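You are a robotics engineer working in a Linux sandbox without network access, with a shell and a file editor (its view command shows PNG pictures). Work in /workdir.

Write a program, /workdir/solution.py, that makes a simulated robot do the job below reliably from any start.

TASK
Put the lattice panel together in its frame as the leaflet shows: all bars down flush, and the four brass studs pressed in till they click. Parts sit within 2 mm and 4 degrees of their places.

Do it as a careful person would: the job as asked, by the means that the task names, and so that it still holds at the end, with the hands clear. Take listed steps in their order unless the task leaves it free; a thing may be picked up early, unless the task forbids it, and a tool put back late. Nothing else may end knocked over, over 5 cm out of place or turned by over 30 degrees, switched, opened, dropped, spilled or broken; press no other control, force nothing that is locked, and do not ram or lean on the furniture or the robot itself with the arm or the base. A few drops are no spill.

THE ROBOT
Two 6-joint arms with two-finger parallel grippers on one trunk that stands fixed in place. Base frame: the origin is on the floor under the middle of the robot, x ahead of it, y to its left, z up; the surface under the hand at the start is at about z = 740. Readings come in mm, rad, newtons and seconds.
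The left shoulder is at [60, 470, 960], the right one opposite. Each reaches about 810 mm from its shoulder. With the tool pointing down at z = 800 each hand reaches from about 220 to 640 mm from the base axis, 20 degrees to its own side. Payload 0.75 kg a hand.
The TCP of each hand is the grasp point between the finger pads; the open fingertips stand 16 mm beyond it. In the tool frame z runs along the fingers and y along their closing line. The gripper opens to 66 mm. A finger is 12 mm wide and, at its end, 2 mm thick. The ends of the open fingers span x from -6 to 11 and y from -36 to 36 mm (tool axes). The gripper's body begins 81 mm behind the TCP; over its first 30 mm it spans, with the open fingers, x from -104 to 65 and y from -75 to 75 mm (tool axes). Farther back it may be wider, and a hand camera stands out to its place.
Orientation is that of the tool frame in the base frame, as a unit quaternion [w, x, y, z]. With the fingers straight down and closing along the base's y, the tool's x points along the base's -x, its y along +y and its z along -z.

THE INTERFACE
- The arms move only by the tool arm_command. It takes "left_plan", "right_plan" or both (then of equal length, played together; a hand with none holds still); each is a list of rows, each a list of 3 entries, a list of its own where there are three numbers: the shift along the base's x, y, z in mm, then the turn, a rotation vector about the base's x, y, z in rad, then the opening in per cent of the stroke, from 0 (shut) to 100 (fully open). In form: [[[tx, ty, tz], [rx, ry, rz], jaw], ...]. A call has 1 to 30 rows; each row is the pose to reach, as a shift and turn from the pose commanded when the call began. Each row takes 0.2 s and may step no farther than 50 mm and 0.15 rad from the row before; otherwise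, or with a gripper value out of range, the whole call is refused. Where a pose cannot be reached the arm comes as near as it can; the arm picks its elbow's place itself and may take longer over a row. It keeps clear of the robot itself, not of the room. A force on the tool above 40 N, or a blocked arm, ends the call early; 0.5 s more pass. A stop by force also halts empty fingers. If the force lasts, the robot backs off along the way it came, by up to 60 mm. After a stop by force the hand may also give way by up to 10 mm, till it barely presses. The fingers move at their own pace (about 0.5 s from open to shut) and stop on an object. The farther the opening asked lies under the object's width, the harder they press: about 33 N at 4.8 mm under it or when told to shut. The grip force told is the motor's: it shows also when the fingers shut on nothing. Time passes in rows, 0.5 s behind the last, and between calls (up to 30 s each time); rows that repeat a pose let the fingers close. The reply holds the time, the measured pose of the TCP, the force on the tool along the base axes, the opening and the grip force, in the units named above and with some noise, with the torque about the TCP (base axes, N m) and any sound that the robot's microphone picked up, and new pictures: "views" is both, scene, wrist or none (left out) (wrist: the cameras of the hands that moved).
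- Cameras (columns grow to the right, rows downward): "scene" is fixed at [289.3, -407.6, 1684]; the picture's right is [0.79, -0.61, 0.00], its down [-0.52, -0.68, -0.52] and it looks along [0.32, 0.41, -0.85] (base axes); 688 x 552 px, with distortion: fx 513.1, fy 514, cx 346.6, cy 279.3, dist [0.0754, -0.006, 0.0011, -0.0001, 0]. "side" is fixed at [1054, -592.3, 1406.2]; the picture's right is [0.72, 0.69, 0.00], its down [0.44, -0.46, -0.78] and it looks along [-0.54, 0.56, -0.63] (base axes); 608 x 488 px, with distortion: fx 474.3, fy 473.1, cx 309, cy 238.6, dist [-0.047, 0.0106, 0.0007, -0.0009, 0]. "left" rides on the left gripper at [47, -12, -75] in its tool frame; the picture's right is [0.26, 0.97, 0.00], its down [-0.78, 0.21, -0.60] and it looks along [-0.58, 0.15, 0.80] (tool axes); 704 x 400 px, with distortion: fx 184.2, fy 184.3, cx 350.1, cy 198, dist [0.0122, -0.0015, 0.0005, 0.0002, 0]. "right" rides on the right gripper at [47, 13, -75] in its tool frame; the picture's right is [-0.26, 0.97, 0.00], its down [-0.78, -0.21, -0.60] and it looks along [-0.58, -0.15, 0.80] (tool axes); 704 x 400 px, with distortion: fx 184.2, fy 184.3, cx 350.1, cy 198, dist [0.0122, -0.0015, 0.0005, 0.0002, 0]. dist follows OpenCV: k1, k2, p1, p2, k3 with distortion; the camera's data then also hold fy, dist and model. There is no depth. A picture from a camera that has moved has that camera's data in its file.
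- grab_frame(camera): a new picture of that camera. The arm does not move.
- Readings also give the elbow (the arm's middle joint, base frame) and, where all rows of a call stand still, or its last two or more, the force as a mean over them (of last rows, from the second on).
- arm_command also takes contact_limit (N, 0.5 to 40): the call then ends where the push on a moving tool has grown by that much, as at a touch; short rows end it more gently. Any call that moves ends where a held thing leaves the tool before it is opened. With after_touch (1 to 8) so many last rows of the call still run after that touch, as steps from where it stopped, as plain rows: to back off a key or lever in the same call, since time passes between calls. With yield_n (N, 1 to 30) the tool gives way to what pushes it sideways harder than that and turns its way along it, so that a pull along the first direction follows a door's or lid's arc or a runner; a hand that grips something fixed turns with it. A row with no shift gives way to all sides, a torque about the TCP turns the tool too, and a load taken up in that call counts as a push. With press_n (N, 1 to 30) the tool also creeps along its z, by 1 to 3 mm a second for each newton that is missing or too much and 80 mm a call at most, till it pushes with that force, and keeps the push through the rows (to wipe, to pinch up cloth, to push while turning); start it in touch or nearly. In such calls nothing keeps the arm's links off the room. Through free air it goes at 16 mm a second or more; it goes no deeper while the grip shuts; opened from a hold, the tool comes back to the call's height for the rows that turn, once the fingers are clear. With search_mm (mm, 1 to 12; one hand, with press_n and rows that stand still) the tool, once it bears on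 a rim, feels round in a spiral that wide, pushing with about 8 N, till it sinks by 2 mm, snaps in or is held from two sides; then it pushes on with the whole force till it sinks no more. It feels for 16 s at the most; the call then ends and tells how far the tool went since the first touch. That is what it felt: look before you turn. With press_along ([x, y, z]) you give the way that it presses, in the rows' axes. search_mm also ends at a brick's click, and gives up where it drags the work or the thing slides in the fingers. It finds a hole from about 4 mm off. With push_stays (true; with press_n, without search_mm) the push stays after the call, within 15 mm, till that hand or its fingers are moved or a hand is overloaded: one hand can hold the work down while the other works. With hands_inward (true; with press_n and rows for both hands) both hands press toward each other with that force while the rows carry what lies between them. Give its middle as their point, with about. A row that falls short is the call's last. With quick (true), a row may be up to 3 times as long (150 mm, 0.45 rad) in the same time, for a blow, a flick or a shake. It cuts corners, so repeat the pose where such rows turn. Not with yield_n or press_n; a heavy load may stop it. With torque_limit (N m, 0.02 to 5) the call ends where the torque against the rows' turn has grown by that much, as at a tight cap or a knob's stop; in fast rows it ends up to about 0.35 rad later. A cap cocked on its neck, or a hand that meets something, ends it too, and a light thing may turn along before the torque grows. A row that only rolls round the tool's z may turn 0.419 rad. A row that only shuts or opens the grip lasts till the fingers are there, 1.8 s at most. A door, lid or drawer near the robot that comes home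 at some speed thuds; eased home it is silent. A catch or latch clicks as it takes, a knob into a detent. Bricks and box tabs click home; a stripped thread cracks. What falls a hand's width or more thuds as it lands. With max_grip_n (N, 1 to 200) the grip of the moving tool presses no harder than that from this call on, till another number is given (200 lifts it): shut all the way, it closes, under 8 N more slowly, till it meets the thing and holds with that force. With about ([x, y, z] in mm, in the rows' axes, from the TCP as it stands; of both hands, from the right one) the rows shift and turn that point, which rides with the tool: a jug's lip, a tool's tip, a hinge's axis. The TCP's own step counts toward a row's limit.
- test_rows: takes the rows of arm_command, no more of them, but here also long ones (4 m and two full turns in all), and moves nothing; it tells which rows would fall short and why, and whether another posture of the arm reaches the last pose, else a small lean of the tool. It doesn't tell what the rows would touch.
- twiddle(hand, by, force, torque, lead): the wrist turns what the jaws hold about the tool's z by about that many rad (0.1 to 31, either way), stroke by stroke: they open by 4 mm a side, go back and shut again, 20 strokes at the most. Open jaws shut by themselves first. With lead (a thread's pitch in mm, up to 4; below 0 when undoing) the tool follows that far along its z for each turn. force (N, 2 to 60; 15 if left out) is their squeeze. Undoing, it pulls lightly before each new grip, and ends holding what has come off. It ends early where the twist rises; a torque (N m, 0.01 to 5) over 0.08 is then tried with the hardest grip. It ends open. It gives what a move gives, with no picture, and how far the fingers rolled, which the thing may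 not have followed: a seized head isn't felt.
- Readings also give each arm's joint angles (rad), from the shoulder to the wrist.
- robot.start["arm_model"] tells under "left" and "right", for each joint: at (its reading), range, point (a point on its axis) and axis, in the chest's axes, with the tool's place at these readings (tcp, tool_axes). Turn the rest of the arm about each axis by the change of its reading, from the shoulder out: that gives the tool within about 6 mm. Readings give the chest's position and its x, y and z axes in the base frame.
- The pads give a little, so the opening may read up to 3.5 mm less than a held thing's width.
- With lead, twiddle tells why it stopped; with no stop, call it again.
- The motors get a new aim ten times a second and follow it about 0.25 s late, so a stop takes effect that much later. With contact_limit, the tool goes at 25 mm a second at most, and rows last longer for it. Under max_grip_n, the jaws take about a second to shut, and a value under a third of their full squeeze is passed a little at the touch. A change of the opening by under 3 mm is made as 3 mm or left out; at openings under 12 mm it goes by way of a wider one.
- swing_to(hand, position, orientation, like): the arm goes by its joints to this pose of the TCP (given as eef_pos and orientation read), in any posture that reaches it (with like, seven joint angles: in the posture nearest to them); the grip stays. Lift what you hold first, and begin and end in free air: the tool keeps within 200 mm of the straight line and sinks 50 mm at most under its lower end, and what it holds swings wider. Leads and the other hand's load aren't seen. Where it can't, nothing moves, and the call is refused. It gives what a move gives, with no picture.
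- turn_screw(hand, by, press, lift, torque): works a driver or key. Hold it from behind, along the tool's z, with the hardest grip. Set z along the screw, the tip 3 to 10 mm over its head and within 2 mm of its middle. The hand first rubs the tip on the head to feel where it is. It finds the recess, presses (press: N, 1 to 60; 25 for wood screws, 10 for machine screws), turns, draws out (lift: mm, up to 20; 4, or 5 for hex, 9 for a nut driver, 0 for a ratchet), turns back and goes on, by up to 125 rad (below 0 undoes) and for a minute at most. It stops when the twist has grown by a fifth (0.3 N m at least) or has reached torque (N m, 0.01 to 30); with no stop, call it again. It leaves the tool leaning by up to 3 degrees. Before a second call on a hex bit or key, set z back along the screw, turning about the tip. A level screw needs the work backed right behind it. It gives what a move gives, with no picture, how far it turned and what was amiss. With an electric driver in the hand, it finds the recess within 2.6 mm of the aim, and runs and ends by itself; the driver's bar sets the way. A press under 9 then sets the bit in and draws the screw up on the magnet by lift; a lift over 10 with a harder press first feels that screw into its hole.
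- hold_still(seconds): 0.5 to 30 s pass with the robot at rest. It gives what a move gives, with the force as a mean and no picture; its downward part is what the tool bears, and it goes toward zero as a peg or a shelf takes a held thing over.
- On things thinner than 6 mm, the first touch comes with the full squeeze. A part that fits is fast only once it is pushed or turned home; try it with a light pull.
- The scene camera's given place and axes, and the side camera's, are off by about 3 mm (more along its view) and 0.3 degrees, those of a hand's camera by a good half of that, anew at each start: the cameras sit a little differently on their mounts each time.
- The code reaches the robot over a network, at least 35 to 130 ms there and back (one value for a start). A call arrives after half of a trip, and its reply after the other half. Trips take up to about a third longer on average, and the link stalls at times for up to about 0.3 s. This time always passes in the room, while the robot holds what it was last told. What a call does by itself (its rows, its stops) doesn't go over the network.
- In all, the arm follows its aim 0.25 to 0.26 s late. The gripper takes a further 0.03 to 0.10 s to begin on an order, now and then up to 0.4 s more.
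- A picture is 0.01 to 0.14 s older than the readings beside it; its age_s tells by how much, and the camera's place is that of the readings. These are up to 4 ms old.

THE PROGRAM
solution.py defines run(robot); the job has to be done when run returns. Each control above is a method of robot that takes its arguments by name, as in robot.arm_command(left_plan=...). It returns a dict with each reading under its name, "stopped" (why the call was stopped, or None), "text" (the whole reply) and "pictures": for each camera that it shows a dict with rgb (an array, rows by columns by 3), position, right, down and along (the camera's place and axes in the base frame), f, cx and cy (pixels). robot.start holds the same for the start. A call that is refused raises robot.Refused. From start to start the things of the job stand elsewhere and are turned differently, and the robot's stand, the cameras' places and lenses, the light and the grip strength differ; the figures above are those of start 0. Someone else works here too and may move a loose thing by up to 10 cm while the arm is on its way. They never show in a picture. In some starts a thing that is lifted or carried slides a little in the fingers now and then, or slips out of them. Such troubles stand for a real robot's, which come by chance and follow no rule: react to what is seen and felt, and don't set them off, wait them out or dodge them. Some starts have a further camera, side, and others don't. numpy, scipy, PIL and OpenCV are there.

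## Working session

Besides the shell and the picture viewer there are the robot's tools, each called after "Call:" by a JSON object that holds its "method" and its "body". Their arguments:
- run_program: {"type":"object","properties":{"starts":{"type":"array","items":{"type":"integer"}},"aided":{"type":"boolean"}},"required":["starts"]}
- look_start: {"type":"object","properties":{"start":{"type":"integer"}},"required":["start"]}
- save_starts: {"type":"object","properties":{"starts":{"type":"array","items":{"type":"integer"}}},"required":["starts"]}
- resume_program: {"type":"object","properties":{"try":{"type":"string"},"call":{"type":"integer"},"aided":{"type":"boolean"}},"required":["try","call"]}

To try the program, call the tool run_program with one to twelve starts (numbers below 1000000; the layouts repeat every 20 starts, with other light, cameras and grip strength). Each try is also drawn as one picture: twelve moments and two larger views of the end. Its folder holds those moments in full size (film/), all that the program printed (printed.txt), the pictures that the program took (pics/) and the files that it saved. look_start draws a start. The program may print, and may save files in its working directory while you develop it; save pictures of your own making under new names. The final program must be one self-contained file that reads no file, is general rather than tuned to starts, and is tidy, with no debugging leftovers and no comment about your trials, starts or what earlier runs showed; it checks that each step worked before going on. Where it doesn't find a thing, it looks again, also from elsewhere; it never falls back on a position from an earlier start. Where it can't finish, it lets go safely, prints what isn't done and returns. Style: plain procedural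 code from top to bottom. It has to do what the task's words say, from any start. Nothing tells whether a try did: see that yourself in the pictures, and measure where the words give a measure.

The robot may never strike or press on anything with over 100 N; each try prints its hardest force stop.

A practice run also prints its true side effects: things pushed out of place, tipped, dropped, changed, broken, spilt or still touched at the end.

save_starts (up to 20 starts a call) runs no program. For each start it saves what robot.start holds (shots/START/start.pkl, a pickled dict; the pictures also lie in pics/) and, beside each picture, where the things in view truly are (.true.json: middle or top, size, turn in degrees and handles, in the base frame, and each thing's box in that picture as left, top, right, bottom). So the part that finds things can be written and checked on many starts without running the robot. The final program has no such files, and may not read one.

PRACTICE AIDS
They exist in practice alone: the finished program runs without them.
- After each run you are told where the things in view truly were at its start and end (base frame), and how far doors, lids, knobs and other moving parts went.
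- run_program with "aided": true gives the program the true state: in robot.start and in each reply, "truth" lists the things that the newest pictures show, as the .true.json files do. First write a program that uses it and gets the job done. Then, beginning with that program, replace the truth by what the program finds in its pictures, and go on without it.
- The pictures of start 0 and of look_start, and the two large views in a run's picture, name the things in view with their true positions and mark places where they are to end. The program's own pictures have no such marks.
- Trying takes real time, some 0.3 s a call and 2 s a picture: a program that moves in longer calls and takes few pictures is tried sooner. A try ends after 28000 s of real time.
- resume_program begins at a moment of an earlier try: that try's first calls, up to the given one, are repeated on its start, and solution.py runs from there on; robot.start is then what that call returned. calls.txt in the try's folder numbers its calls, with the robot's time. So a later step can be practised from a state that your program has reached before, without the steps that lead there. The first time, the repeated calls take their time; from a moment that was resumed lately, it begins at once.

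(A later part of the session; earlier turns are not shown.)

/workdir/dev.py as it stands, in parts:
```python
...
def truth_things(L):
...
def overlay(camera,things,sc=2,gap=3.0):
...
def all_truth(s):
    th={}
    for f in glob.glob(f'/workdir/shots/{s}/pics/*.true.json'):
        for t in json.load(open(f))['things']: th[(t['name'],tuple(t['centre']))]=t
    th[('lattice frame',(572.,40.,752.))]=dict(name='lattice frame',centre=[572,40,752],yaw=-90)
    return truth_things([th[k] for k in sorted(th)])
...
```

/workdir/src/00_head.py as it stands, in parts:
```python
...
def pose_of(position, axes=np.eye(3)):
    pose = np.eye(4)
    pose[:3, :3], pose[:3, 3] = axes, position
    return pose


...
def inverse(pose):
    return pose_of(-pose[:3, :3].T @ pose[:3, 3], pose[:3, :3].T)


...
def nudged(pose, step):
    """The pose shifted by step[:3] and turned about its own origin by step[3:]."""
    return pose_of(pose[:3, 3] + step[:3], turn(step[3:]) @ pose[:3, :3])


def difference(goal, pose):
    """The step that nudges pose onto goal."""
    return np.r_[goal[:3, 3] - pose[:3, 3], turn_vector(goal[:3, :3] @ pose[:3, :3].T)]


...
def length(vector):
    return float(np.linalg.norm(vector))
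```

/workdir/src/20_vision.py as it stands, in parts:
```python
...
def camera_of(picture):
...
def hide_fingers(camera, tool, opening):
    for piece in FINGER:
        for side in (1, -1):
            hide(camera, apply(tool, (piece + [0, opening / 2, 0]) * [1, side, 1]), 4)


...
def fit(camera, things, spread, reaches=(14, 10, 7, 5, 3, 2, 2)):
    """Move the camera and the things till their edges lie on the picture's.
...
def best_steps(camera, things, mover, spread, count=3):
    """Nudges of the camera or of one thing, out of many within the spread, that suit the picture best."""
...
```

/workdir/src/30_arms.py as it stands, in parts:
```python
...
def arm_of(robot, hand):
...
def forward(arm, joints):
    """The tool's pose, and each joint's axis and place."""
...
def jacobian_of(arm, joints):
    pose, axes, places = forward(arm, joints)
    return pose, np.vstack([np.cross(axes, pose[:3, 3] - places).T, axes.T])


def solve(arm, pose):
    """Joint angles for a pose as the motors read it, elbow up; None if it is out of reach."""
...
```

```bash
cd /workdir; cat > an7.py <<'E'
exec(open('dev.py').read())
def mount_of(start,h):
    a={'hand':h};w,x,y,z=start[h+'_orientation']
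    T=pose_of(start[h+'_eef_pos'],Rotation.from_quat([x,y,z,w]).as_matrix())
    return inverse(T)@camera_of(start['pictures'][h])['pose']
def spread_about(cam,tcp,mm,rad):
    S=np.diag([mm]*3+[rad]*3)
    r=cam['pose'][:3,3]-tcp
    for i in range(3): S[:3,3+i]=np.cross(S[3:,3+i],r)
    return S
out={}
for run in sys.argv[1:]:
    D=pickle.load(open(f'runs/{run}/log.pkl','rb'));s=int(run.split('start')[1])
    ims=[];res=[];err={}
    for e in D['log']:
        if e['tag']!='look':continue
        h=e['h'];M=mount_of(D['start'],h)
        cam=camera_of(e['r']['pictures'][h]);read=cam['pose']@inverse(M)
        things=all_truth(s%20)
        now=truth_things(e['r'].get('truth',[]))
        for t in now:
            if t['kind']=='long' and min(length(t['pose'][:3,3]-u['pose'][:3,3]) for u in things)>3:
                things=[u for u in things if not(u['kind']=='long' and u['pose'][1,3]>-200)]+[t];break
        for t in things: t['spread']=np.diag([.3,.3,0,0,0,.005])[:,[0,1,5]] if t['kind']!='frame' else np.zeros((6,0))
        hide_fingers(cam,read,14)
        t0=time.time()
        p0=nudged(read,err.get(h,np.zeros(6)))@M;cam['pose']=p0
        S=spread_about(cam,read[:3,3],5,.035 if h not in err else .02)
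        best=None
        for st in best_steps(cam,things,cam,S):
            c=dict(cam,pose=nudged(p0,st));th=[dict(t) for t in things]
            fit(c,th,S,(7,5,3,2,2))
            if best is None or c['match']>best[0]['match']:best=(c,th)
            if c['match']>.6:break
        c,th=best
        true=c['pose']@inverse(M);d=difference(true,read);err[h]=d
        print(h,read[:3,3].round(),'q',e['joints'],'seen',c['seen'],'match %.2f'%c['match'],'dp',d[:3].round(1),'dr',np.degrees(d[3:]).round(1),'tool',np.degrees(read[:3,:3].T@d[3:]).round(1),'%.1fs'%(time.time()-t0))
        res.append(dict(h=h,read=read,true=true,q=e['joints'],match=c['match']))
        ims.append(overlay(c,th,1))
    pickle.dump(res,open(f'runs/{run}/errs.pkl','wb'))
    while len(ims)%3:ims.append(ims[0]*0)
    for k in range(0,len(ims),12):
        cv2.imwrite(f'pics/sv_{run}_{k//12}.png',np.vstack([np.hstack(ims[i:i+3]) for i in range(k,min(k+12,len(ims)),3)]))
E
python an7.py 007_start15 007_start3
```

```text
right [ 453. -248.  892.] q [ 0.52  0.31  1.75 -0.02  0.89  0.19] seen 1303 match 0.77 dp [-0.9  2.9 -1.1] dr [-3.2 -2.1  5.8] tool [ 2.6 -0.8 -6.4] 0.4s
right [ 522. -379.  825.] q [ 0.22  0.42  1.88 -0.13  0.48  0.32] seen 1160 match 0.80 dp [-2.2  6.9  0. ] dr [-4.  -1.1  6.3] tool [ 1.4 -1.  -7.3] 0.3s
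right [ 610. -377.  829.] q [ 0.2   0.57  1.7  -0.37  0.28  0.51] seen 1016 match 0.76 dp [-2.3 11.1 -0.2] dr [-4.5 -1.   5.9] tool [ 0.2 -0.9 -7.4] 0.3s
right [ 661. -380.  827.] q [ 0.18  0.7   1.44 -0.23  0.39  0.35] seen 825 match 0.80 dp [-1.  11.1  0.5] dr [-5.  -0.8  5.8] tool [ 0.6 -0.7 -7.6] 0.2s
right [ 602. -318.  824.] q [ 0.34  0.59  1.66 -0.57  0.33  0.82] seen 1195 match 0.77 dp [-2.2 11.5  1. ] dr [-4.4 -1.2  6.1] tool [ 0.  -1.1 -7.5] 0.3s
right [ 600. -268.  827.] q [ 0.44  0.63  1.57 -0.61  0.42  0.94] seen 1298 match 0.70 dp [-2.2 11.5  0.6] dr [-4.3 -1.5  5.9] tool [ 0.  -1.4 -7.3] 0.3s
right [ 599. -217.  826.] q [ 0.53  0.7   1.45 -0.61  0.51  0.99] seen 1432 match 0.76 dp [-2.3 11.   1.3] dr [-4.3 -1.8  5.7] tool [ 0.1 -1.7 -7.2] 0.3s
right [ 601. -218.  814.] q [ 0.53  0.72  1.45 -0.64  0.49  1.02] seen 1436 match 0.75 dp [-2.4 11.7  1.1] dr [-4.2 -1.8  5.8] tool [-0.  -1.7 -7.2] 0.3s
right [ 554. -177.  815.] q [ 0.62  0.72  1.37 -0.36  0.72  0.84] seen 1505 match 0.76 dp [-1.4  7.9  0.6] dr [-3.7 -2.   5.8] tool [ 1.  -1.9 -6.8] 0.3s
right [ 661. -179.  833.] q [ 0.54  0.94  0.95 -0.45  0.73  0.79] seen 1324 match 0.77 dp [-2.   9.7  1.5] dr [-4.7 -1.8  4.9] tool [ 0.9 -1.7 -6.7] 0.3s
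right [ 462. -110.  825.] q [0.73 0.6  1.55 0.01 0.63 0.02] seen 1201 match 0.83 dp [-3.1  5.1 -1.9] dr [-2.8 -3.1  5.9] tool [ 1.8 -0.4 -7. ] 0.3s
right [ 462. -109.  808.] q [0.73 0.63 1.56 0.01 0.59 0.02] seen 1074 match 0.78 dp [-3.7  4.3 -2.1] dr [-3.1 -2.9  6. ] tool [ 1.8 -0.1 -7.2] 0.3s
right [ 463. -111.  804.] q [0.73 0.57 1.79 0.02 0.15 0.01] seen 948 match 0.75 dp [-7.   8.2 -2. ] dr [-3.1 -3.2  6. ] tool [ 0.1 -0.3 -7.5] 0.3s
right [ 685. -113.  835.] q [ 0.51  1.07  0.74  0.04  0.58 -0.05] seen 953 match 0.83 dp [-4.   8.6 -1.8] dr [-4.8 -3.1  4.2] tool [ 1.3 -0.1 -6.9] 0.3s
right [ 685. -113.  809.] q [ 0.51  1.12  0.73  0.04  0.55 -0.04] seen 979 match 0.78 dp [-4.1  8.7 -1.6] dr [-4.8 -3.   4.3] tool [ 1.3 -0.2 -7. ] 0.3s
right [571. -62. 820.] q [ 0.77  1.03  0.77 -0.39  1.    0.92] seen 1455 match 0.80 dp [-1.5  8.1  1.9] dr [-3.8 -2.8  4.8] tool [ 1.  -2.7 -6.1] 0.4s
right [528. -20. 824.] q [ 0.88  1.03  0.76 -0.42  1.04  1.02] seen 1493 match 0.83 dp [-2.6  8.2  2.2] dr [-3.6 -2.9  4.9] tool [ 0.9 -2.8 -6. ] 0.4s
right [510. -44. 824.] q [ 0.64  0.95  0.91  0.42  1.06 -1.1 ] seen 673 match 0.80 dp [-2.5  1.5 -6. ] dr [-2.6 -3.7  4.7] tool [ 1.3  2.7 -5.8] 0.3s
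right [510. -43. 809.] q [ 0.64  0.97  0.92  0.43  1.02 -1.12] seen 648 match 0.73 dp [-2.7  1.7 -5.9] dr [-2.6 -3.7  4.8] tool [ 1.2  2.7 -5.9] 0.3s
right [553. -45. 831.] q [ 0.54  1.04  0.79  0.68  1.04 -1.3 ] seen 609 match 0.85 dp [-4.1  2.9 -8.7] dr [-3.  -4.   4.1] tool [ 0.6  3.  -5.7] 0.3s
right [552. -43. 808.] q [ 0.55  1.07  0.79  0.69  1.02 -1.33] seen 605 match 0.78 dp [-4.5  2.8 -8.5] dr [-2.9 -4.   4.3] tool [ 0.4  3.  -5.8] 0.3s
right [380. -42. 827.] q [ 0.79  0.59  1.61  0.65  0.66 -1.26] seen 473 match 0.86 dp [-5.   0.7 -6.3] dr [-2.  -4.   5.7] tool [ 0.5  2.1 -6.9] 0.2s
right [ 400. -297.  912.] q [0.46 0.17 1.87 0.02 1.08 0.45] seen 637 match 0.81 dp [ 0.2  1.2 -1.8] dr [-2.9 -1.8  5.8] tool [ 2.8 -1.7 -5.8] 0.3s
left [451. 249. 890.] q [ 0.52  0.31  1.76 -0.02  0.89  0.18] seen 1591 match 0.66 dp [ 4.5 -0.6 -0.7] dr [ 2.8 -2.  -3.4] tool [-2.6 -0.9  4. ] 0.4s
left [399. 420. 820.] q [-0.11  0.31  2.11  0.58  0.89 -2.09] seen 847 match 0.83 dp [-3.  -4.4 -2.7] dr [ 1.8 -0.4 -4.1] tool [1.4 2.  3.8] 0.3s
left [501. 423. 825.] q [-0.09  0.54  1.68  0.52  1.04 -1.96] seen 1138 match 0.80 dp [-2.4 -5.1 -3.2] dr [ 2.3 -0.5 -3.7] tool [1.2 2.3 3.5] 0.3s
left [603. 422. 831.] q [-0.07  0.85  1.07  0.47  1.3  -1.79] seen 1204 match 0.79 dp [-0.9 -6.2 -4.2] dr [ 2.8 -0.5 -2.8] tool [0.8 2.8 2.7] 0.3s
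left [700. 382. 829.] q [ 0.02  0.97  0.87  0.46  0.96 -0.98] seen 1184 match 0.65 dp [ 1.6 -5.5 -2.5] dr [ 3.4 -1.1 -2.5] tool [-1.4  1.7  3.7] 0.4s
left [569. 142. 824.] q [ 0.64  0.85  1.07 -0.24  0.93  0.74] seen 1255 match 0.78 dp [ 3.5 -2.2  1.3] dr [ 3.1 -2.4 -3. ] tool [-1.9 -2.3  3.9] 0.3s
left [574. 143. 809.] q [ 0.63  0.87  1.08 -0.26  0.89  0.76] seen 1148 match 0.79 dp [ 3.6 -2.5  1.3] dr [ 3.1 -2.4 -3.1] tool [-1.7 -2.3  4.1] 0.3s
left [573. 100. 831.] q [ 0.69  0.96  0.83 -0.24  1.06  0.77] seen 1449 match 0.78 dp [ 3.3 -1.8  1.2] dr [ 3.1 -2.5 -2.6] tool [-2.  -2.4  3.6] 0.4s
left [571.  55. 829.] q [ 0.79  1.01  0.78 -0.43  0.97  0.95] seen 1614 match 0.83 dp [ 2.5 -3.6  2.9] dr [ 3.  -2.7 -2.6] tool [-1.3 -2.6  3.8] 0.4s
left [529.  14. 827.] q [ 0.89  1.03  0.75 -0.46  1.03  1.06] seen 1598 match 0.82 dp [ 2.5 -3.3  3. ] dr [ 2.8 -2.9 -2.5] tool [-1.1 -2.8  3.7] 0.4s
left [532.  17. 814.] q [ 0.88  1.04  0.78 -0.48  0.98  1.08] seen 1491 match 0.81 dp [ 2.7 -3.6  3. ] dr [ 2.8 -2.9 -2.6] tool [-1.  -2.8  3.8] 0.4s
left [463. 193. 822.] q [ 0.59  0.47  1.8   0.04  0.52 -0.05] seen 1319 match 0.72 dp [ 2.3 -4.3 -1.2] dr [ 2.4 -2.1 -3.9] tool [-1.6 -0.3  4.7] 0.3s
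left [462. 193. 805.] q [ 0.59  0.5   1.81  0.05  0.47 -0.06] seen 1199 match 0.70 dp [ 1.9 -4.5 -0.7] dr [ 2.3 -2.  -3.9] tool [-1.5 -0.3  4.8] 0.3s
left [684. 197. 830.] q [ 0.4   0.95  0.93  0.06  0.63 -0.07] seen 948 match 0.77 dp [ 2.2 -6.4 -0.1] dr [ 3.4 -1.9 -2.7] tool [-1.6 -0.3  4.5] 0.3s
left [686. 196. 813.] q [ 0.4   0.98  0.93  0.06  0.59 -0.07] seen 957 match 0.76 dp [ 2.2 -6.8  0.1] dr [ 3.3 -2.  -2.8] tool [-1.5 -0.3  4.5] 0.3s
left [ 460. -115.  828.] q [ 0.97  1.04  0.8   0.03  0.58 -0.02] seen 818 match 0.74 dp [-1.7 -7.2 -1.7] dr [ 2.2 -3.6 -2.4] tool [-1.6 -0.2  4.6] 0.3s
left [ 460. -116.  810.] q [ 0.97  1.07  0.8   0.03  0.55 -0.02] seen 701 match 0.77 dp [-2.2 -6.6 -1.5] dr [ 2.2 -3.4 -2.5] tool [-1.3 -0.   4.6] 0.3s
left [552. 128. 825.] q [ 0.48  0.9   0.99  0.46  1.1  -1.27] seen 709 match 0.84 dp [-1.1 -5.3 -5.2] dr [ 2.6 -2.2 -2.6] tool [-0.8  2.6  3.2] 0.3s
left [597. 127. 832.] q [ 0.4   1.05  0.73  0.62  1.18 -1.37] seen 616 match 0.80 dp [-2.7 -5.8 -6. ] dr [ 2.8 -2.  -2.3] tool [-0.2  2.8  3. ] 0.3s
left [595. 124. 810.] q [ 0.4   1.08  0.76  0.64  1.13 -1.4 ] seen 635 match 0.80 dp [-3.2 -6.4 -5.8] dr [ 2.7 -1.8 -2.5] tool [0.  2.7 3.1] 0.3s
left [381. 122. 819.] q [ 0.65  0.48  1.86  0.78  0.63 -1.53] seen 434 match 0.82 dp [-3.7 -4.2 -4.8] dr [ 1.6 -2.3 -3.9] tool [0.1 1.7 4.5] 0.2s
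left [399. 298. 909.] q [0.46 0.17 1.88 0.02 1.07 0.45] seen 997 match 0.72 dp [ 4.4  2.8 -1.7] dr [ 2.9 -1.8 -3.4] tool [-2.8 -1.7  3.5] 0.3s
right [ 450. -250.  893.] q [ 0.52  0.3   1.76 -0.02  0.89  0.18] seen 1350 match 0.78 dp [-1.6  0.7  2.1] dr [-0.3 -1.3 -3.8] tool [ 1.4 -1.2  3.6] 0.3s
right [ 520. -384.  826.] q [ 0.21  0.41  1.89 -0.12  0.49  0.31] seen 1066 match 0.82 dp [-2.2  3.3  2.6] dr [ 0.7 -1.2 -3. ] tool [ 0.4 -1.3  3.1] 0.3s
right [ 608. -381.  824.] q [ 0.19  0.57  1.71 -0.37  0.26  0.52] seen 853 match 0.77 dp [-2.7  5.9  3.2] dr [ 2.  -0.8 -2. ] tool [-0.4 -0.8  2.7] 0.2s
right [ 660. -378.  827.] q [ 0.18  0.7   1.45 -0.23  0.39  0.37] seen 577 match 0.80 dp [-2.5  5.7  3.7] dr [ 1.6 -0.9 -2.3] tool [ 0.  -0.9  2.8] 0.2s
right [ 602. -315.  825.] q [ 0.34  0.6   1.66 -0.56  0.33  0.81] seen 1071 match 0.74 dp [-3.9  6.3  3.4] dr [ 1.9 -0.9 -2.1] tool [-0.3 -1.   2.9] 0.3s
right [ 597. -268.  824.] q [ 0.44  0.63  1.58 -0.61  0.41  0.93] seen 1259 match 0.70 dp [-3.9  5.8  3. ] dr [ 2.  -0.9 -2.3] tool [-0.3 -1.   3. ] 0.3s
right [ 598. -219.  827.] q [ 0.53  0.69  1.46 -0.62  0.5   0.99] seen 1399 match 0.71 dp [-3.9  5.7  2.9] dr [ 2.1 -1.  -2.4] tool [-0.3 -1.1  3.1] 0.3s
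right [ 598. -220.  809.] q [ 0.53  0.73  1.46 -0.65  0.48  1.04] seen 1374 match 0.70 dp [-4.1  5.6  2.7] dr [ 2.1 -1.1 -2.3] tool [-0.4 -1.2  3.1] 0.3s
right [ 555. -180.  815.] q [ 0.61  0.72  1.38 -0.37  0.71  0.84] seen 1552 match 0.73 dp [-2.7  4.   3.1] dr [ 1.3 -1.2 -3.1] tool [ 0.2 -1.2  3.3] 0.3s
right [ 659. -181.  831.] q [ 0.53  0.93  0.97 -0.44  0.72  0.79] seen 1212 match 0.76 dp [-2.9  5.1  3.2] dr [ 1.8 -1.3 -2.9] tool [ 0.2 -1.3  3.3] 0.3s
right [ 459. -111.  823.] q [0.73 0.59 1.57 0.02 0.61 0.01] seen 1465 match 0.79 dp [-2.7  0.8  1.6] dr [ 0.6 -0.4 -3.4] tool [ 1.  -0.8  3.3] 0.4s
right [ 462. -110.  810.] q [0.73 0.62 1.57 0.01 0.57 0.02] seen 1424 match 0.79 dp [-2.9  0.6  1.7] dr [ 0.7 -0.4 -3.4] tool [ 1.  -0.8  3.2] 0.3s
right [ 462. -110.  805.] q [0.73 0.57 1.8  0.02 0.15 0.01] seen 1331 match 0.75 dp [-4.9  1.8  1.4] dr [ 1.8  0.5 -2.5] tool [ 0.1 -0.8  3. ] 0.3s
right [ 683. -116.  831.] q [ 0.51  1.06  0.77  0.05  0.56 -0.05] seen 1032 match 0.81 dp [-3.8  2.9  1.3] dr [ 1.9  0.3 -2.9] tool [ 0.7 -0.7  3.3] 0.3s
right [ 681. -111.  814.] q [ 0.52  1.09  0.78  0.05  0.52 -0.05] seen 1068 match 0.78 dp [-3.9  2.9  1.3] dr [ 1.9  0.2 -2.8] tool [ 0.7 -0.8  3.2] 0.3s
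right [571. -61. 826.] q [ 0.77  1.02  0.78 -0.39  0.99  0.92] seen 1552 match 0.79 dp [-2.5  3.9  2.8] dr [ 1.5 -1.7 -3.4] tool [ 0.4 -1.8  3.6] 0.4s
right [530. -20. 830.] q [ 0.87  1.03  0.75 -0.42  1.05  1.02] seen 1565 match 0.77 dp [-2.7  3.8  2.4] dr [ 1.5 -1.9 -3.4] tool [ 0.3 -2.   3.7] 0.4s
right [509. -46. 823.] q [ 0.64  0.94  0.92  0.42  1.05 -1.1 ] seen 717 match 0.70 dp [-0.5 -1.4 -0.8] dr [-1.1  0.7 -4. ] tool [1.1 1.  4. ] 0.3s
right [510. -43. 808.] q [ 0.64  0.96  0.93  0.43  1.02 -1.12] seen 702 match 0.73 dp [-0.6 -1.6 -1. ] dr [-1.1  0.7 -4. ] tool [1.2 1.  3.9] 0.3s
right [554. -47. 827.] q [ 0.54  1.04  0.79  0.68  1.04 -1.31] seen 646 match 0.74 dp [-1.3 -1.3 -2.7] dr [-1.3  1.9 -3.7] tool [0.8 1.2 4.1] 0.3s
right [550. -45. 813.] q [ 0.55  1.05  0.82  0.7   1.01 -1.34] seen 659 match 0.78 dp [-1.5 -1.5 -2.8] dr [-1.3  1.9 -3.6] tool [0.8 1.2 4. ] 0.3s
right [379. -43. 821.] q [ 0.79  0.6   1.62  0.66  0.65 -1.28] seen 505 match 0.79 dp [-1.8 -3.1 -1.6] dr [-0.8  1.  -3.3] tool [0.8 0.8 3.3] 0.2s
right [ 401. -299.  910.] q [0.46 0.17 1.87 0.02 1.07 0.45] seen 698 match 0.81 dp [-0.8  0.2  2.8] dr [-1.4 -1.5 -3.9] tool [ 1.4 -1.6  3.9] 0.3s
left [452. 249. 892.] q [ 0.52  0.31  1.75 -0.02  0.89  0.18] seen 1734 match 0.82 dp [-1.6 -3.1  3. ] dr [ 2.7 -2.8 -3.7] tool [-2.7 -1.7  4.4] 0.4s
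left [401. 417. 823.] q [-0.1   0.31  2.1   0.58  0.89 -2.08] seen 925 match 0.91 dp [-3.4  2.7 -1.8] dr [ 2.9 -1.3 -4.2] tool [0.6 3.1 4.3] 0.3s
left [498. 417. 829.] q [-0.08  0.53  1.68  0.52  1.05 -1.95] seen 1114 match 0.82 dp [-3.4  2.4 -2.9] dr [ 3.3 -1.5 -3.7] tool [0.3 3.4 3.9] 0.3s
left [602. 420. 832.] q [-0.07  0.84  1.08  0.47  1.29 -1.79] seen 1155 match 0.81 dp [-3.5  1.8 -3.2] dr [ 3.8 -1.6 -2.8] tool [-0.2  3.8  3.2] 0.3s
left [699. 376. 829.] q [ 0.03  0.97  0.88  0.46  0.95 -0.96] seen 1177 match 0.79 dp [-6.1 -1.  -0.7] dr [ 4.2 -1.9 -2.5] tool [-2.4  1.7  4.4] 0.4s
left [570. 141. 823.] q [ 0.64  0.85  1.07 -0.24  0.93  0.75] seen 1311 match 0.88 dp [-4.9 -7.3  3.6] dr [ 2.8 -3.  -3.4] tool [-1.5 -2.9  4.2] 0.3s
left [574. 142. 812.] q [ 0.63  0.87  1.08 -0.25  0.89  0.76] seen 1202 match 0.88 dp [-4.8 -7.7  3.3] dr [ 2.8 -3.  -3.5] tool [-1.3 -2.9  4.3] 0.3s
left [568.  99. 831.] q [ 0.7   0.95  0.86 -0.25  1.05  0.78] seen 1532 match 0.86 dp [-5.6 -6.9  3.6] dr [ 2.8 -3.2 -3. ] tool [-1.5 -3.1  3.9] 0.4s
left [569.  56. 826.] q [ 0.79  1.01  0.81 -0.43  0.96  0.96] seen 1638 match 0.86 dp [-7.1 -9.   4.4] dr [ 2.7 -3.3 -3. ] tool [-0.8 -3.2  4.1] 0.4s
left [525.  17. 829.] q [ 0.89  1.01  0.8  -0.47  1.01  1.07] seen 1772 match 0.88 dp [-7.8 -9.4  4.3] dr [ 2.4 -3.5 -3.1] tool [-0.5 -3.4  3.9] 0.4s
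left [530.  19. 813.] q [ 0.88  1.04  0.8  -0.48  0.98  1.09] seen 1662 match 0.85 dp [-7.7 -9.5  4.3] dr [ 2.4 -3.4 -3.1] tool [-0.4 -3.3  4. ] 0.4s
left [463. 191. 824.] q [ 0.6   0.46  1.8   0.05  0.51 -0.06] seen 1347 match 0.88 dp [-4.2 -6.2  2. ] dr [ 2.3 -3.  -4.2] tool [-1.9 -1.   5.2] 0.4s
left [461. 192. 805.] q [ 0.6   0.5   1.81  0.06  0.46 -0.08] seen 1139 match 0.88 dp [-4.4 -6.1  1.6] dr [ 2.2 -2.9 -4.3] tool [-1.7 -1.   5.3] 0.3s
left [684. 196. 830.] q [ 0.4   0.96  0.93  0.06  0.63 -0.07] seen 969 match 0.82 dp [-6.7 -7.   1.9] dr [ 3.6 -2.8 -2.9] tool [-1.9 -1.   5. ] 0.3s
left [684. 194. 809.] q [ 0.41  1.    0.92  0.05  0.6  -0.07] seen 983 match 0.82 dp [-7.  -7.3  1.6] dr [ 3.6 -2.8 -3.1] tool [-1.8 -1.   5.1] 0.3s
left [ 461. -116.  830.] q [ 0.96  1.05  0.78  0.04  0.59 -0.04] seen 889 match 0.82 dp [-10.2  -6.4  -0.5] dr [ 1.8 -4.3 -2.6] tool [-1.7 -0.9  4.9] 0.3s
left [ 461. -115.  810.] q [ 0.97  1.08  0.79  0.04  0.56 -0.03] seen 895 match 0.82 dp [-10.5  -6.1  -0.7] dr [ 1.7 -4.2 -2.8] tool [-1.5 -1.   5.1] 0.3s
left [555. 128. 823.] q [ 0.47  0.91  0.98  0.46  1.09 -1.27] seen 748 match 0.85 dp [-3.6 -1.4 -3.9] dr [ 2.9 -3.3 -2.8] tool [-1.8  2.9  3.9] 0.3s
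left [595. 127. 828.] q [ 0.4   1.07  0.72  0.63  1.19 -1.37] seen 628 match 0.85 dp [-5.1 -1.1 -6.3] dr [ 3.2 -3.2 -2.2] tool [-1.3  3.2  3.6] 0.3s
left [595. 124. 809.] q [ 0.4   1.09  0.73  0.64  1.15 -1.39] seen 635 match 0.85 dp [-5.3 -1.1 -6.2] dr [ 3.1 -3.1 -2.3] tool [-1.2  3.2  3.7] 0.3s
left [380. 120. 826.] q [ 0.65  0.46  1.86  0.78  0.64 -1.52] seen 470 match 0.83 dp [-4.8 -2.2 -4.4] dr [ 2.  -3.4 -3.9] tool [-0.9  2.1  5. ] 0.2s
left [399. 299. 911.] q [0.46 0.17 1.87 0.01 1.08 0.45] seen 928 match 0.85 dp [-0.4 -1.6  3.2] dr [ 2.8 -2.6 -3.7] tool [-2.7 -2.6  3.8] 0.3s
```

```bash
cd /workdir; cat > an8.py <<'E'
exec(open('dev.py').read())
for run in sys.argv[1:]:
    D=pickle.load(open(f'runs/{run}/log.pkl','rb'));E=pickle.load(open(f'runs/{run}/errs.pkl','rb'))
    class R: start=D['start']
    for h in ('right','left'):
        a=arm_of(R,h);rows=[e for e in E if e['h']==h]
        W=np.array([1,1,1,200,200,200.])
        for name in ('joint','joint+tool','joint+tool+grav','joint+tool+grav+base'):
            A=[];b=[]
            for e in rows:
                P,J=jacobian_of(a,e['q']);_,ax,pl=forward(a,e['q'])
                cols=[J]
                if 'tool' in name:
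                    T=np.zeros((6,6));T[:3,:3]=P[:3,:3];T[3:,3:]=P[:3,:3]/100;cols.append(T)
                if 'grav' in name:
                    lev=-np.cross(ax,(0.75*pl[4]+0.25*P[:3,3])-pl)[:,2]/100;cols.append((J*lev)[:,1:5])
                if 'base' in name:
                    T=np.eye(6)
                    for i in range(3):T[:3,3+i]=np.cross(np.eye(3)[i],P[:3,3]-pl[1])
                    T[:,3:]/=100
                    cols.append(T)
                A.append(np.hstack(cols)*W[:,None]);b.append(difference(e['true'],e['read'])*W)
            A=np.vstack(A);b=np.concatenate(b)
            A[:,:6]/=1000
            x=np.linalg.solve(A.T@A+1e-4*np.eye(A.shape[1]),A.T@b);r=(b-A@x).reshape(-1,6)
            print(run,h,name,'rms',r.std(0),'x',x)
E
python an8.py 007_start15 007_start3
```

```text
007_start15 right joint rms [1.09 0.84 0.46 0.54 0.35 0.44] x [ 23.87   1.78   4.17 -64.36 -12.17 -49.22]
007_start15 right joint+tool rms [0.87 0.53 0.48 0.3  0.48 0.31] x [ 23.33   2.21  -1.64 -61.5   -9.56  -0.51   2.16   0.12   0.6    0.49   0.26  -5.13]
007_start15 right joint+tool+grav rms [0.73 0.51 0.56 0.3  0.48 0.34] x [ 23.38  -1.77  11.3  -62.18  -9.71  -0.51   2.54   0.17   0.57   0.45   0.35  -5.07   0.    -0.01  -0.01   0.01]
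007_start15 right joint+tool+grav+base rms [0.27 0.24 0.22 0.26 0.28 0.25] x [  0.18  -0.63   3.96 -59.11 -10.41  -0.55   1.84   0.48   0.12  -0.01  -0.2   -5.53  -0.     0.     0.01   0.01   0.37   3.7    0.35  -0.6    0.14   1.84]
007_start15 left joint rms [1.49 2.74 1.04 0.85 0.5  0.55] x [ 18.33  10.27 -17.69 -58.26   3.95 -15.01]
007_start15 left joint+tool rms [0.49 0.41 0.88 0.34 0.35 0.23] x [ 19.99   2.97  -1.43 -56.9   -2.14  -0.15  -3.91   1.88   1.31  -0.63  -0.63   1.51]
007_start15 left joint+tool+grav rms [0.38 0.46 0.86 0.34 0.35 0.22] x [ 20.03  -5.59   3.79 -57.45  -1.04  -0.15  -3.24   1.87   1.91  -0.61  -0.43   1.47   0.    -0.    -0.01  -0.  ]
007_start15 left joint+tool+grav+base rms [0.26 0.29 0.25 0.19 0.27 0.17] x [  0.19   7.08  -0.17 -54.57  -3.08  -0.16  -3.13   1.8    2.38  -0.26  -0.68   1.55  -0.     0.     0.     0.    -0.21  -1.23   1.55   0.25  -0.67  -1.85]
007_start3 right joint rms [0.96 1.1  1.15 0.76 0.39 0.46] x [ 11.46 -11.74  19.59 -34.21 -20.1   94.21]
007_start3 right joint+tool rms [0.31 0.37 0.62 0.21 0.37 0.38] x [ 11.15  -1.37   6.23 -31.95 -15.36   0.91   1.39   0.05  -2.98   0.31  -0.38   9.13]
007_start3 right joint+tool+grav rms [0.21 0.37 0.56 0.21 0.35 0.38] x [ 11.03 -10.56  13.84 -31.98 -14.44   0.91   2.     0.07  -2.49   0.32  -0.19   9.13   0.    -0.    -0.01  -0.01]
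007_start3 right joint+tool+grav+base rms [0.16 0.17 0.27 0.24 0.36 0.42] x [  0.1    1.59   8.28 -28.24 -16.59   0.89   1.84   0.2   -2.06   0.1   -0.48   8.94   0.    -0.    -0.     0.    -0.04   0.75   1.84  -0.2   -0.5    1.  ]
007_start3 left joint rms [2.44 2.19 1.86 0.65 0.55 0.57] x [ 25.79  -8.81  15.24 -64.97 -22.08 -13.28]
007_start3 left joint+tool rms [0.9  1.49 1.13 0.76 0.24 0.3 ] x [ 26.3    1.46  -2.14 -63.07 -13.61  -0.13   3.47  -0.2   -2.61  -1.02  -0.32   1.32]
007_start3 left joint+tool+grav rms [0.68 1.37 1.14 0.53 0.53 0.36] x [ 26.17  -3.54 -17.37 -62.99 -14.58  -0.13   2.85  -0.27  -1.59  -0.99  -0.56   1.28   0.     0.01   0.02  -0.  ]
007_start3 left joint+tool+grav+base rms [0.18 0.34 0.24 0.14 0.15 0.16] x [  0.18  15.28 -19.45 -60.02 -13.77  -0.2    1.85   1.08  -2.59  -0.21  -0.26   1.96  -0.     0.     0.01   0.    -7.26  -3.52   1.07   0.7   -0.28  -1.76]
```

```bash
cd /workdir; cat > an9.py <<'E'
exec(open('dev.py').read())
from scipy.optimize import least_squares
for run in sys.argv[1:]:
    D=pickle.load(open(f'runs/{run}/log.pkl','rb'));E=pickle.load(open(f'runs/{run}/errs.pkl','rb'))
    class R: start=D['start']
    for h in ('right','left'):
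        a=arm_of(R,h);rows=[e for e in E if e['h']==h]
        for name,sg,sb,sm in (('nograv',1e-9,1,1),('grav',.003,1,1),('nobase',.003,1e-6,1)):
            sig=np.r_[.025,.012,.015,.06,.015,.07,[4*sb]*3,[.007*sb]*3,[2*sm]*3,[.005*sm]*3,[sg]*4]
            def res(x):
                x=x*sig;r=[]
                for e in rows:
                    P,ax,pl=forward(a,e['q']);lev=-np.cross(ax,(0.75*pl[4]+0.25*P[:3,3])-pl)[:,2]/100
                    q=e['q']+x[:6];q[1:5]+=lev[1:5]*x[18:]
                    T=forward(a,q)[0]@inverse(P)@e['read']
                    T=nudged(T,np.r_[x[6:9]+np.cross(x[9:12],T[:3,3]-pl[1]),x[9:12]])@nudged(np.eye(4),x[12:18])
                    r.append(difference(e['true'],T)/[.25,.25,.25,.0015,.0015,.0015])
                return np.r_[np.concatenate(r),x/sig]
            s=least_squares(res,np.zeros(22));r=s.fun[:-22].reshape(-1,6)*[.25,.25,.25,1.5,1.5,1.5];x=s.x*sig
            print(run,h,name,'rms',r.std(0),'dq',x[:6]*1e3,'base',x[6:9],x[9:12]*1e3,'mount',x[12:15],x[15:18]*1e3,'g',x[18:]*1e3)
E
python an9.py 007_start15 007_start3
```

```text
007_start15 right nograv rms [0.27 0.26 0.21 1.28 1.51 1.2 ] dq [ 16.97  -7.13   5.89 -59.27  -8.95 -55.49] base [ 0.02  3.54 -1.49] [-5.87  1.12  1.44] mount [ 1.7   0.58 -0.16] [ 0.15  0.49 -0.24] g [0. 0. 0. 0.]
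007_start15 right grav rms [0.26 0.25 0.21 1.28 1.41 1.21] dq [ 17.11  -6.21   6.46 -59.3   -9.76 -55.32] base [-0.02  3.47 -1.04] [-5.96  1.02  1.39] mount [1.78 0.6  0.06] [ 0.05  0.29 -0.25] g [-0.07 -0.3  -0.02  4.04]
007_start15 right nobase rms [0.66 0.52 0.54 1.45 2.49 1.56] dq [ 23.07  -3.65  11.7  -61.51 -11.17 -51.7 ] base [ 0.  0. -0.] [-0. -0. -0.] mount [2.21 0.37 0.92] [ 4.62  3.59 -0.25] g [ 1.   -4.44 -4.64  4.97]
007_start15 left nograv rms [0.28 0.3  0.2  1.02 1.31 0.84] dq [ 17.48   6.1    0.52 -54.17  -3.17 -15.54] base [-0.42 -1.28  1.3 ] [ 3.05 -6.67 -1.09] mount [-3.08  2.01  2.47] [-2.64 -6.22  0.26] g [-0.  0.  0.  0.]
007_start15 left grav rms [0.27 0.29 0.21 0.97 1.33 0.84] dq [ 17.41   4.61  -0.1  -54.22  -2.85 -15.43] base [-0.28 -1.28  0.91] [ 2.99 -6.67 -1.26] mount [-3.11  1.99  2.36] [-2.71 -6.14  0.23] g [ 0.1   0.48  0.84 -1.79]
007_start15 left nobase rms [0.4  0.44 0.87 1.66 2.1  1.17] dq [ 19.76  -5.55   3.06 -56.27  -1.51 -16.15] base [ 0. -0. -0.] [ 0. -0.  0.] mount [-3.38  2.06  2.09] [-6.57 -4.86 -0.51] g [ 1.28 -1.28 -4.73 -1.88]
007_start3 right nograv rms [0.15 0.15 0.26 1.21 1.68 2.04] dq [  9.56   2.47   7.6  -28.67 -15.32  90.57] base [0.1  0.91 1.94] [-2.7  -5.08  0.57] mount [ 1.8   0.07 -2.17] [ 0.54 -5.23  0.56] g [0. 0. 0. 0.]
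007_start3 right grav rms [0.15 0.15 0.26 1.2  1.68 2.04] dq [  9.55   1.45   7.28 -28.69 -15.18  90.6 ] base [0.15 0.92 1.64] [-2.71 -5.05  0.61] mount [ 1.81  0.08 -2.23] [ 0.58 -4.97  0.55] g [ 0.07  0.21 -0.88 -0.16]
007_start3 right nobase rms [0.24 0.36 0.58 1.12 1.75 1.85] dq [ 11.01  -9.73  12.64 -32.58 -13.76  91.98] base [ 0.  0. -0.] [ 0. -0. -0.] mount [ 1.79 -0.02 -2.49] [ 3.3  -2.64  0.76] g [ 1.45 -2.48 -4.86 -4.1 ]
007_start3 left nograv rms [0.21 0.33 0.25 0.57 0.82 0.84] dq [ 16.52  10.26 -15.84 -61.41 -13.3  -18.49] base [-7.33 -3.28 -0.14] [ 6.03 -3.16 -1.24] mount [ 1.85  0.96 -2.59] [-2.04 -0.98  0.35] g [-0.  0.  0.  0.]
007_start3 left grav rms [0.2  0.33 0.25 0.57 0.82 0.85] dq [ 16.58  11.96 -17.17 -61.34 -13.6  -18.51] base [-7.33 -3.27  0.22] [ 6.03 -3.21 -1.19] mount [ 1.86  0.95 -2.49] [-2.09 -1.24  0.37] g [-0.24  0.52  1.08 -0.38]
007_start3 left nobase rms [0.72 1.37 1.03 2.97 2.36 1.7 ] dq [ 26.15  -4.64 -15.66 -63.93 -14.11 -12.53] base [-0. -0. -0.] [ 0. -0.  0.] mount [ 3.01 -0.47 -1.47] [-9.96 -3.93 -0.39] g [ 0.26  6.88 12.42 -4.57]
```

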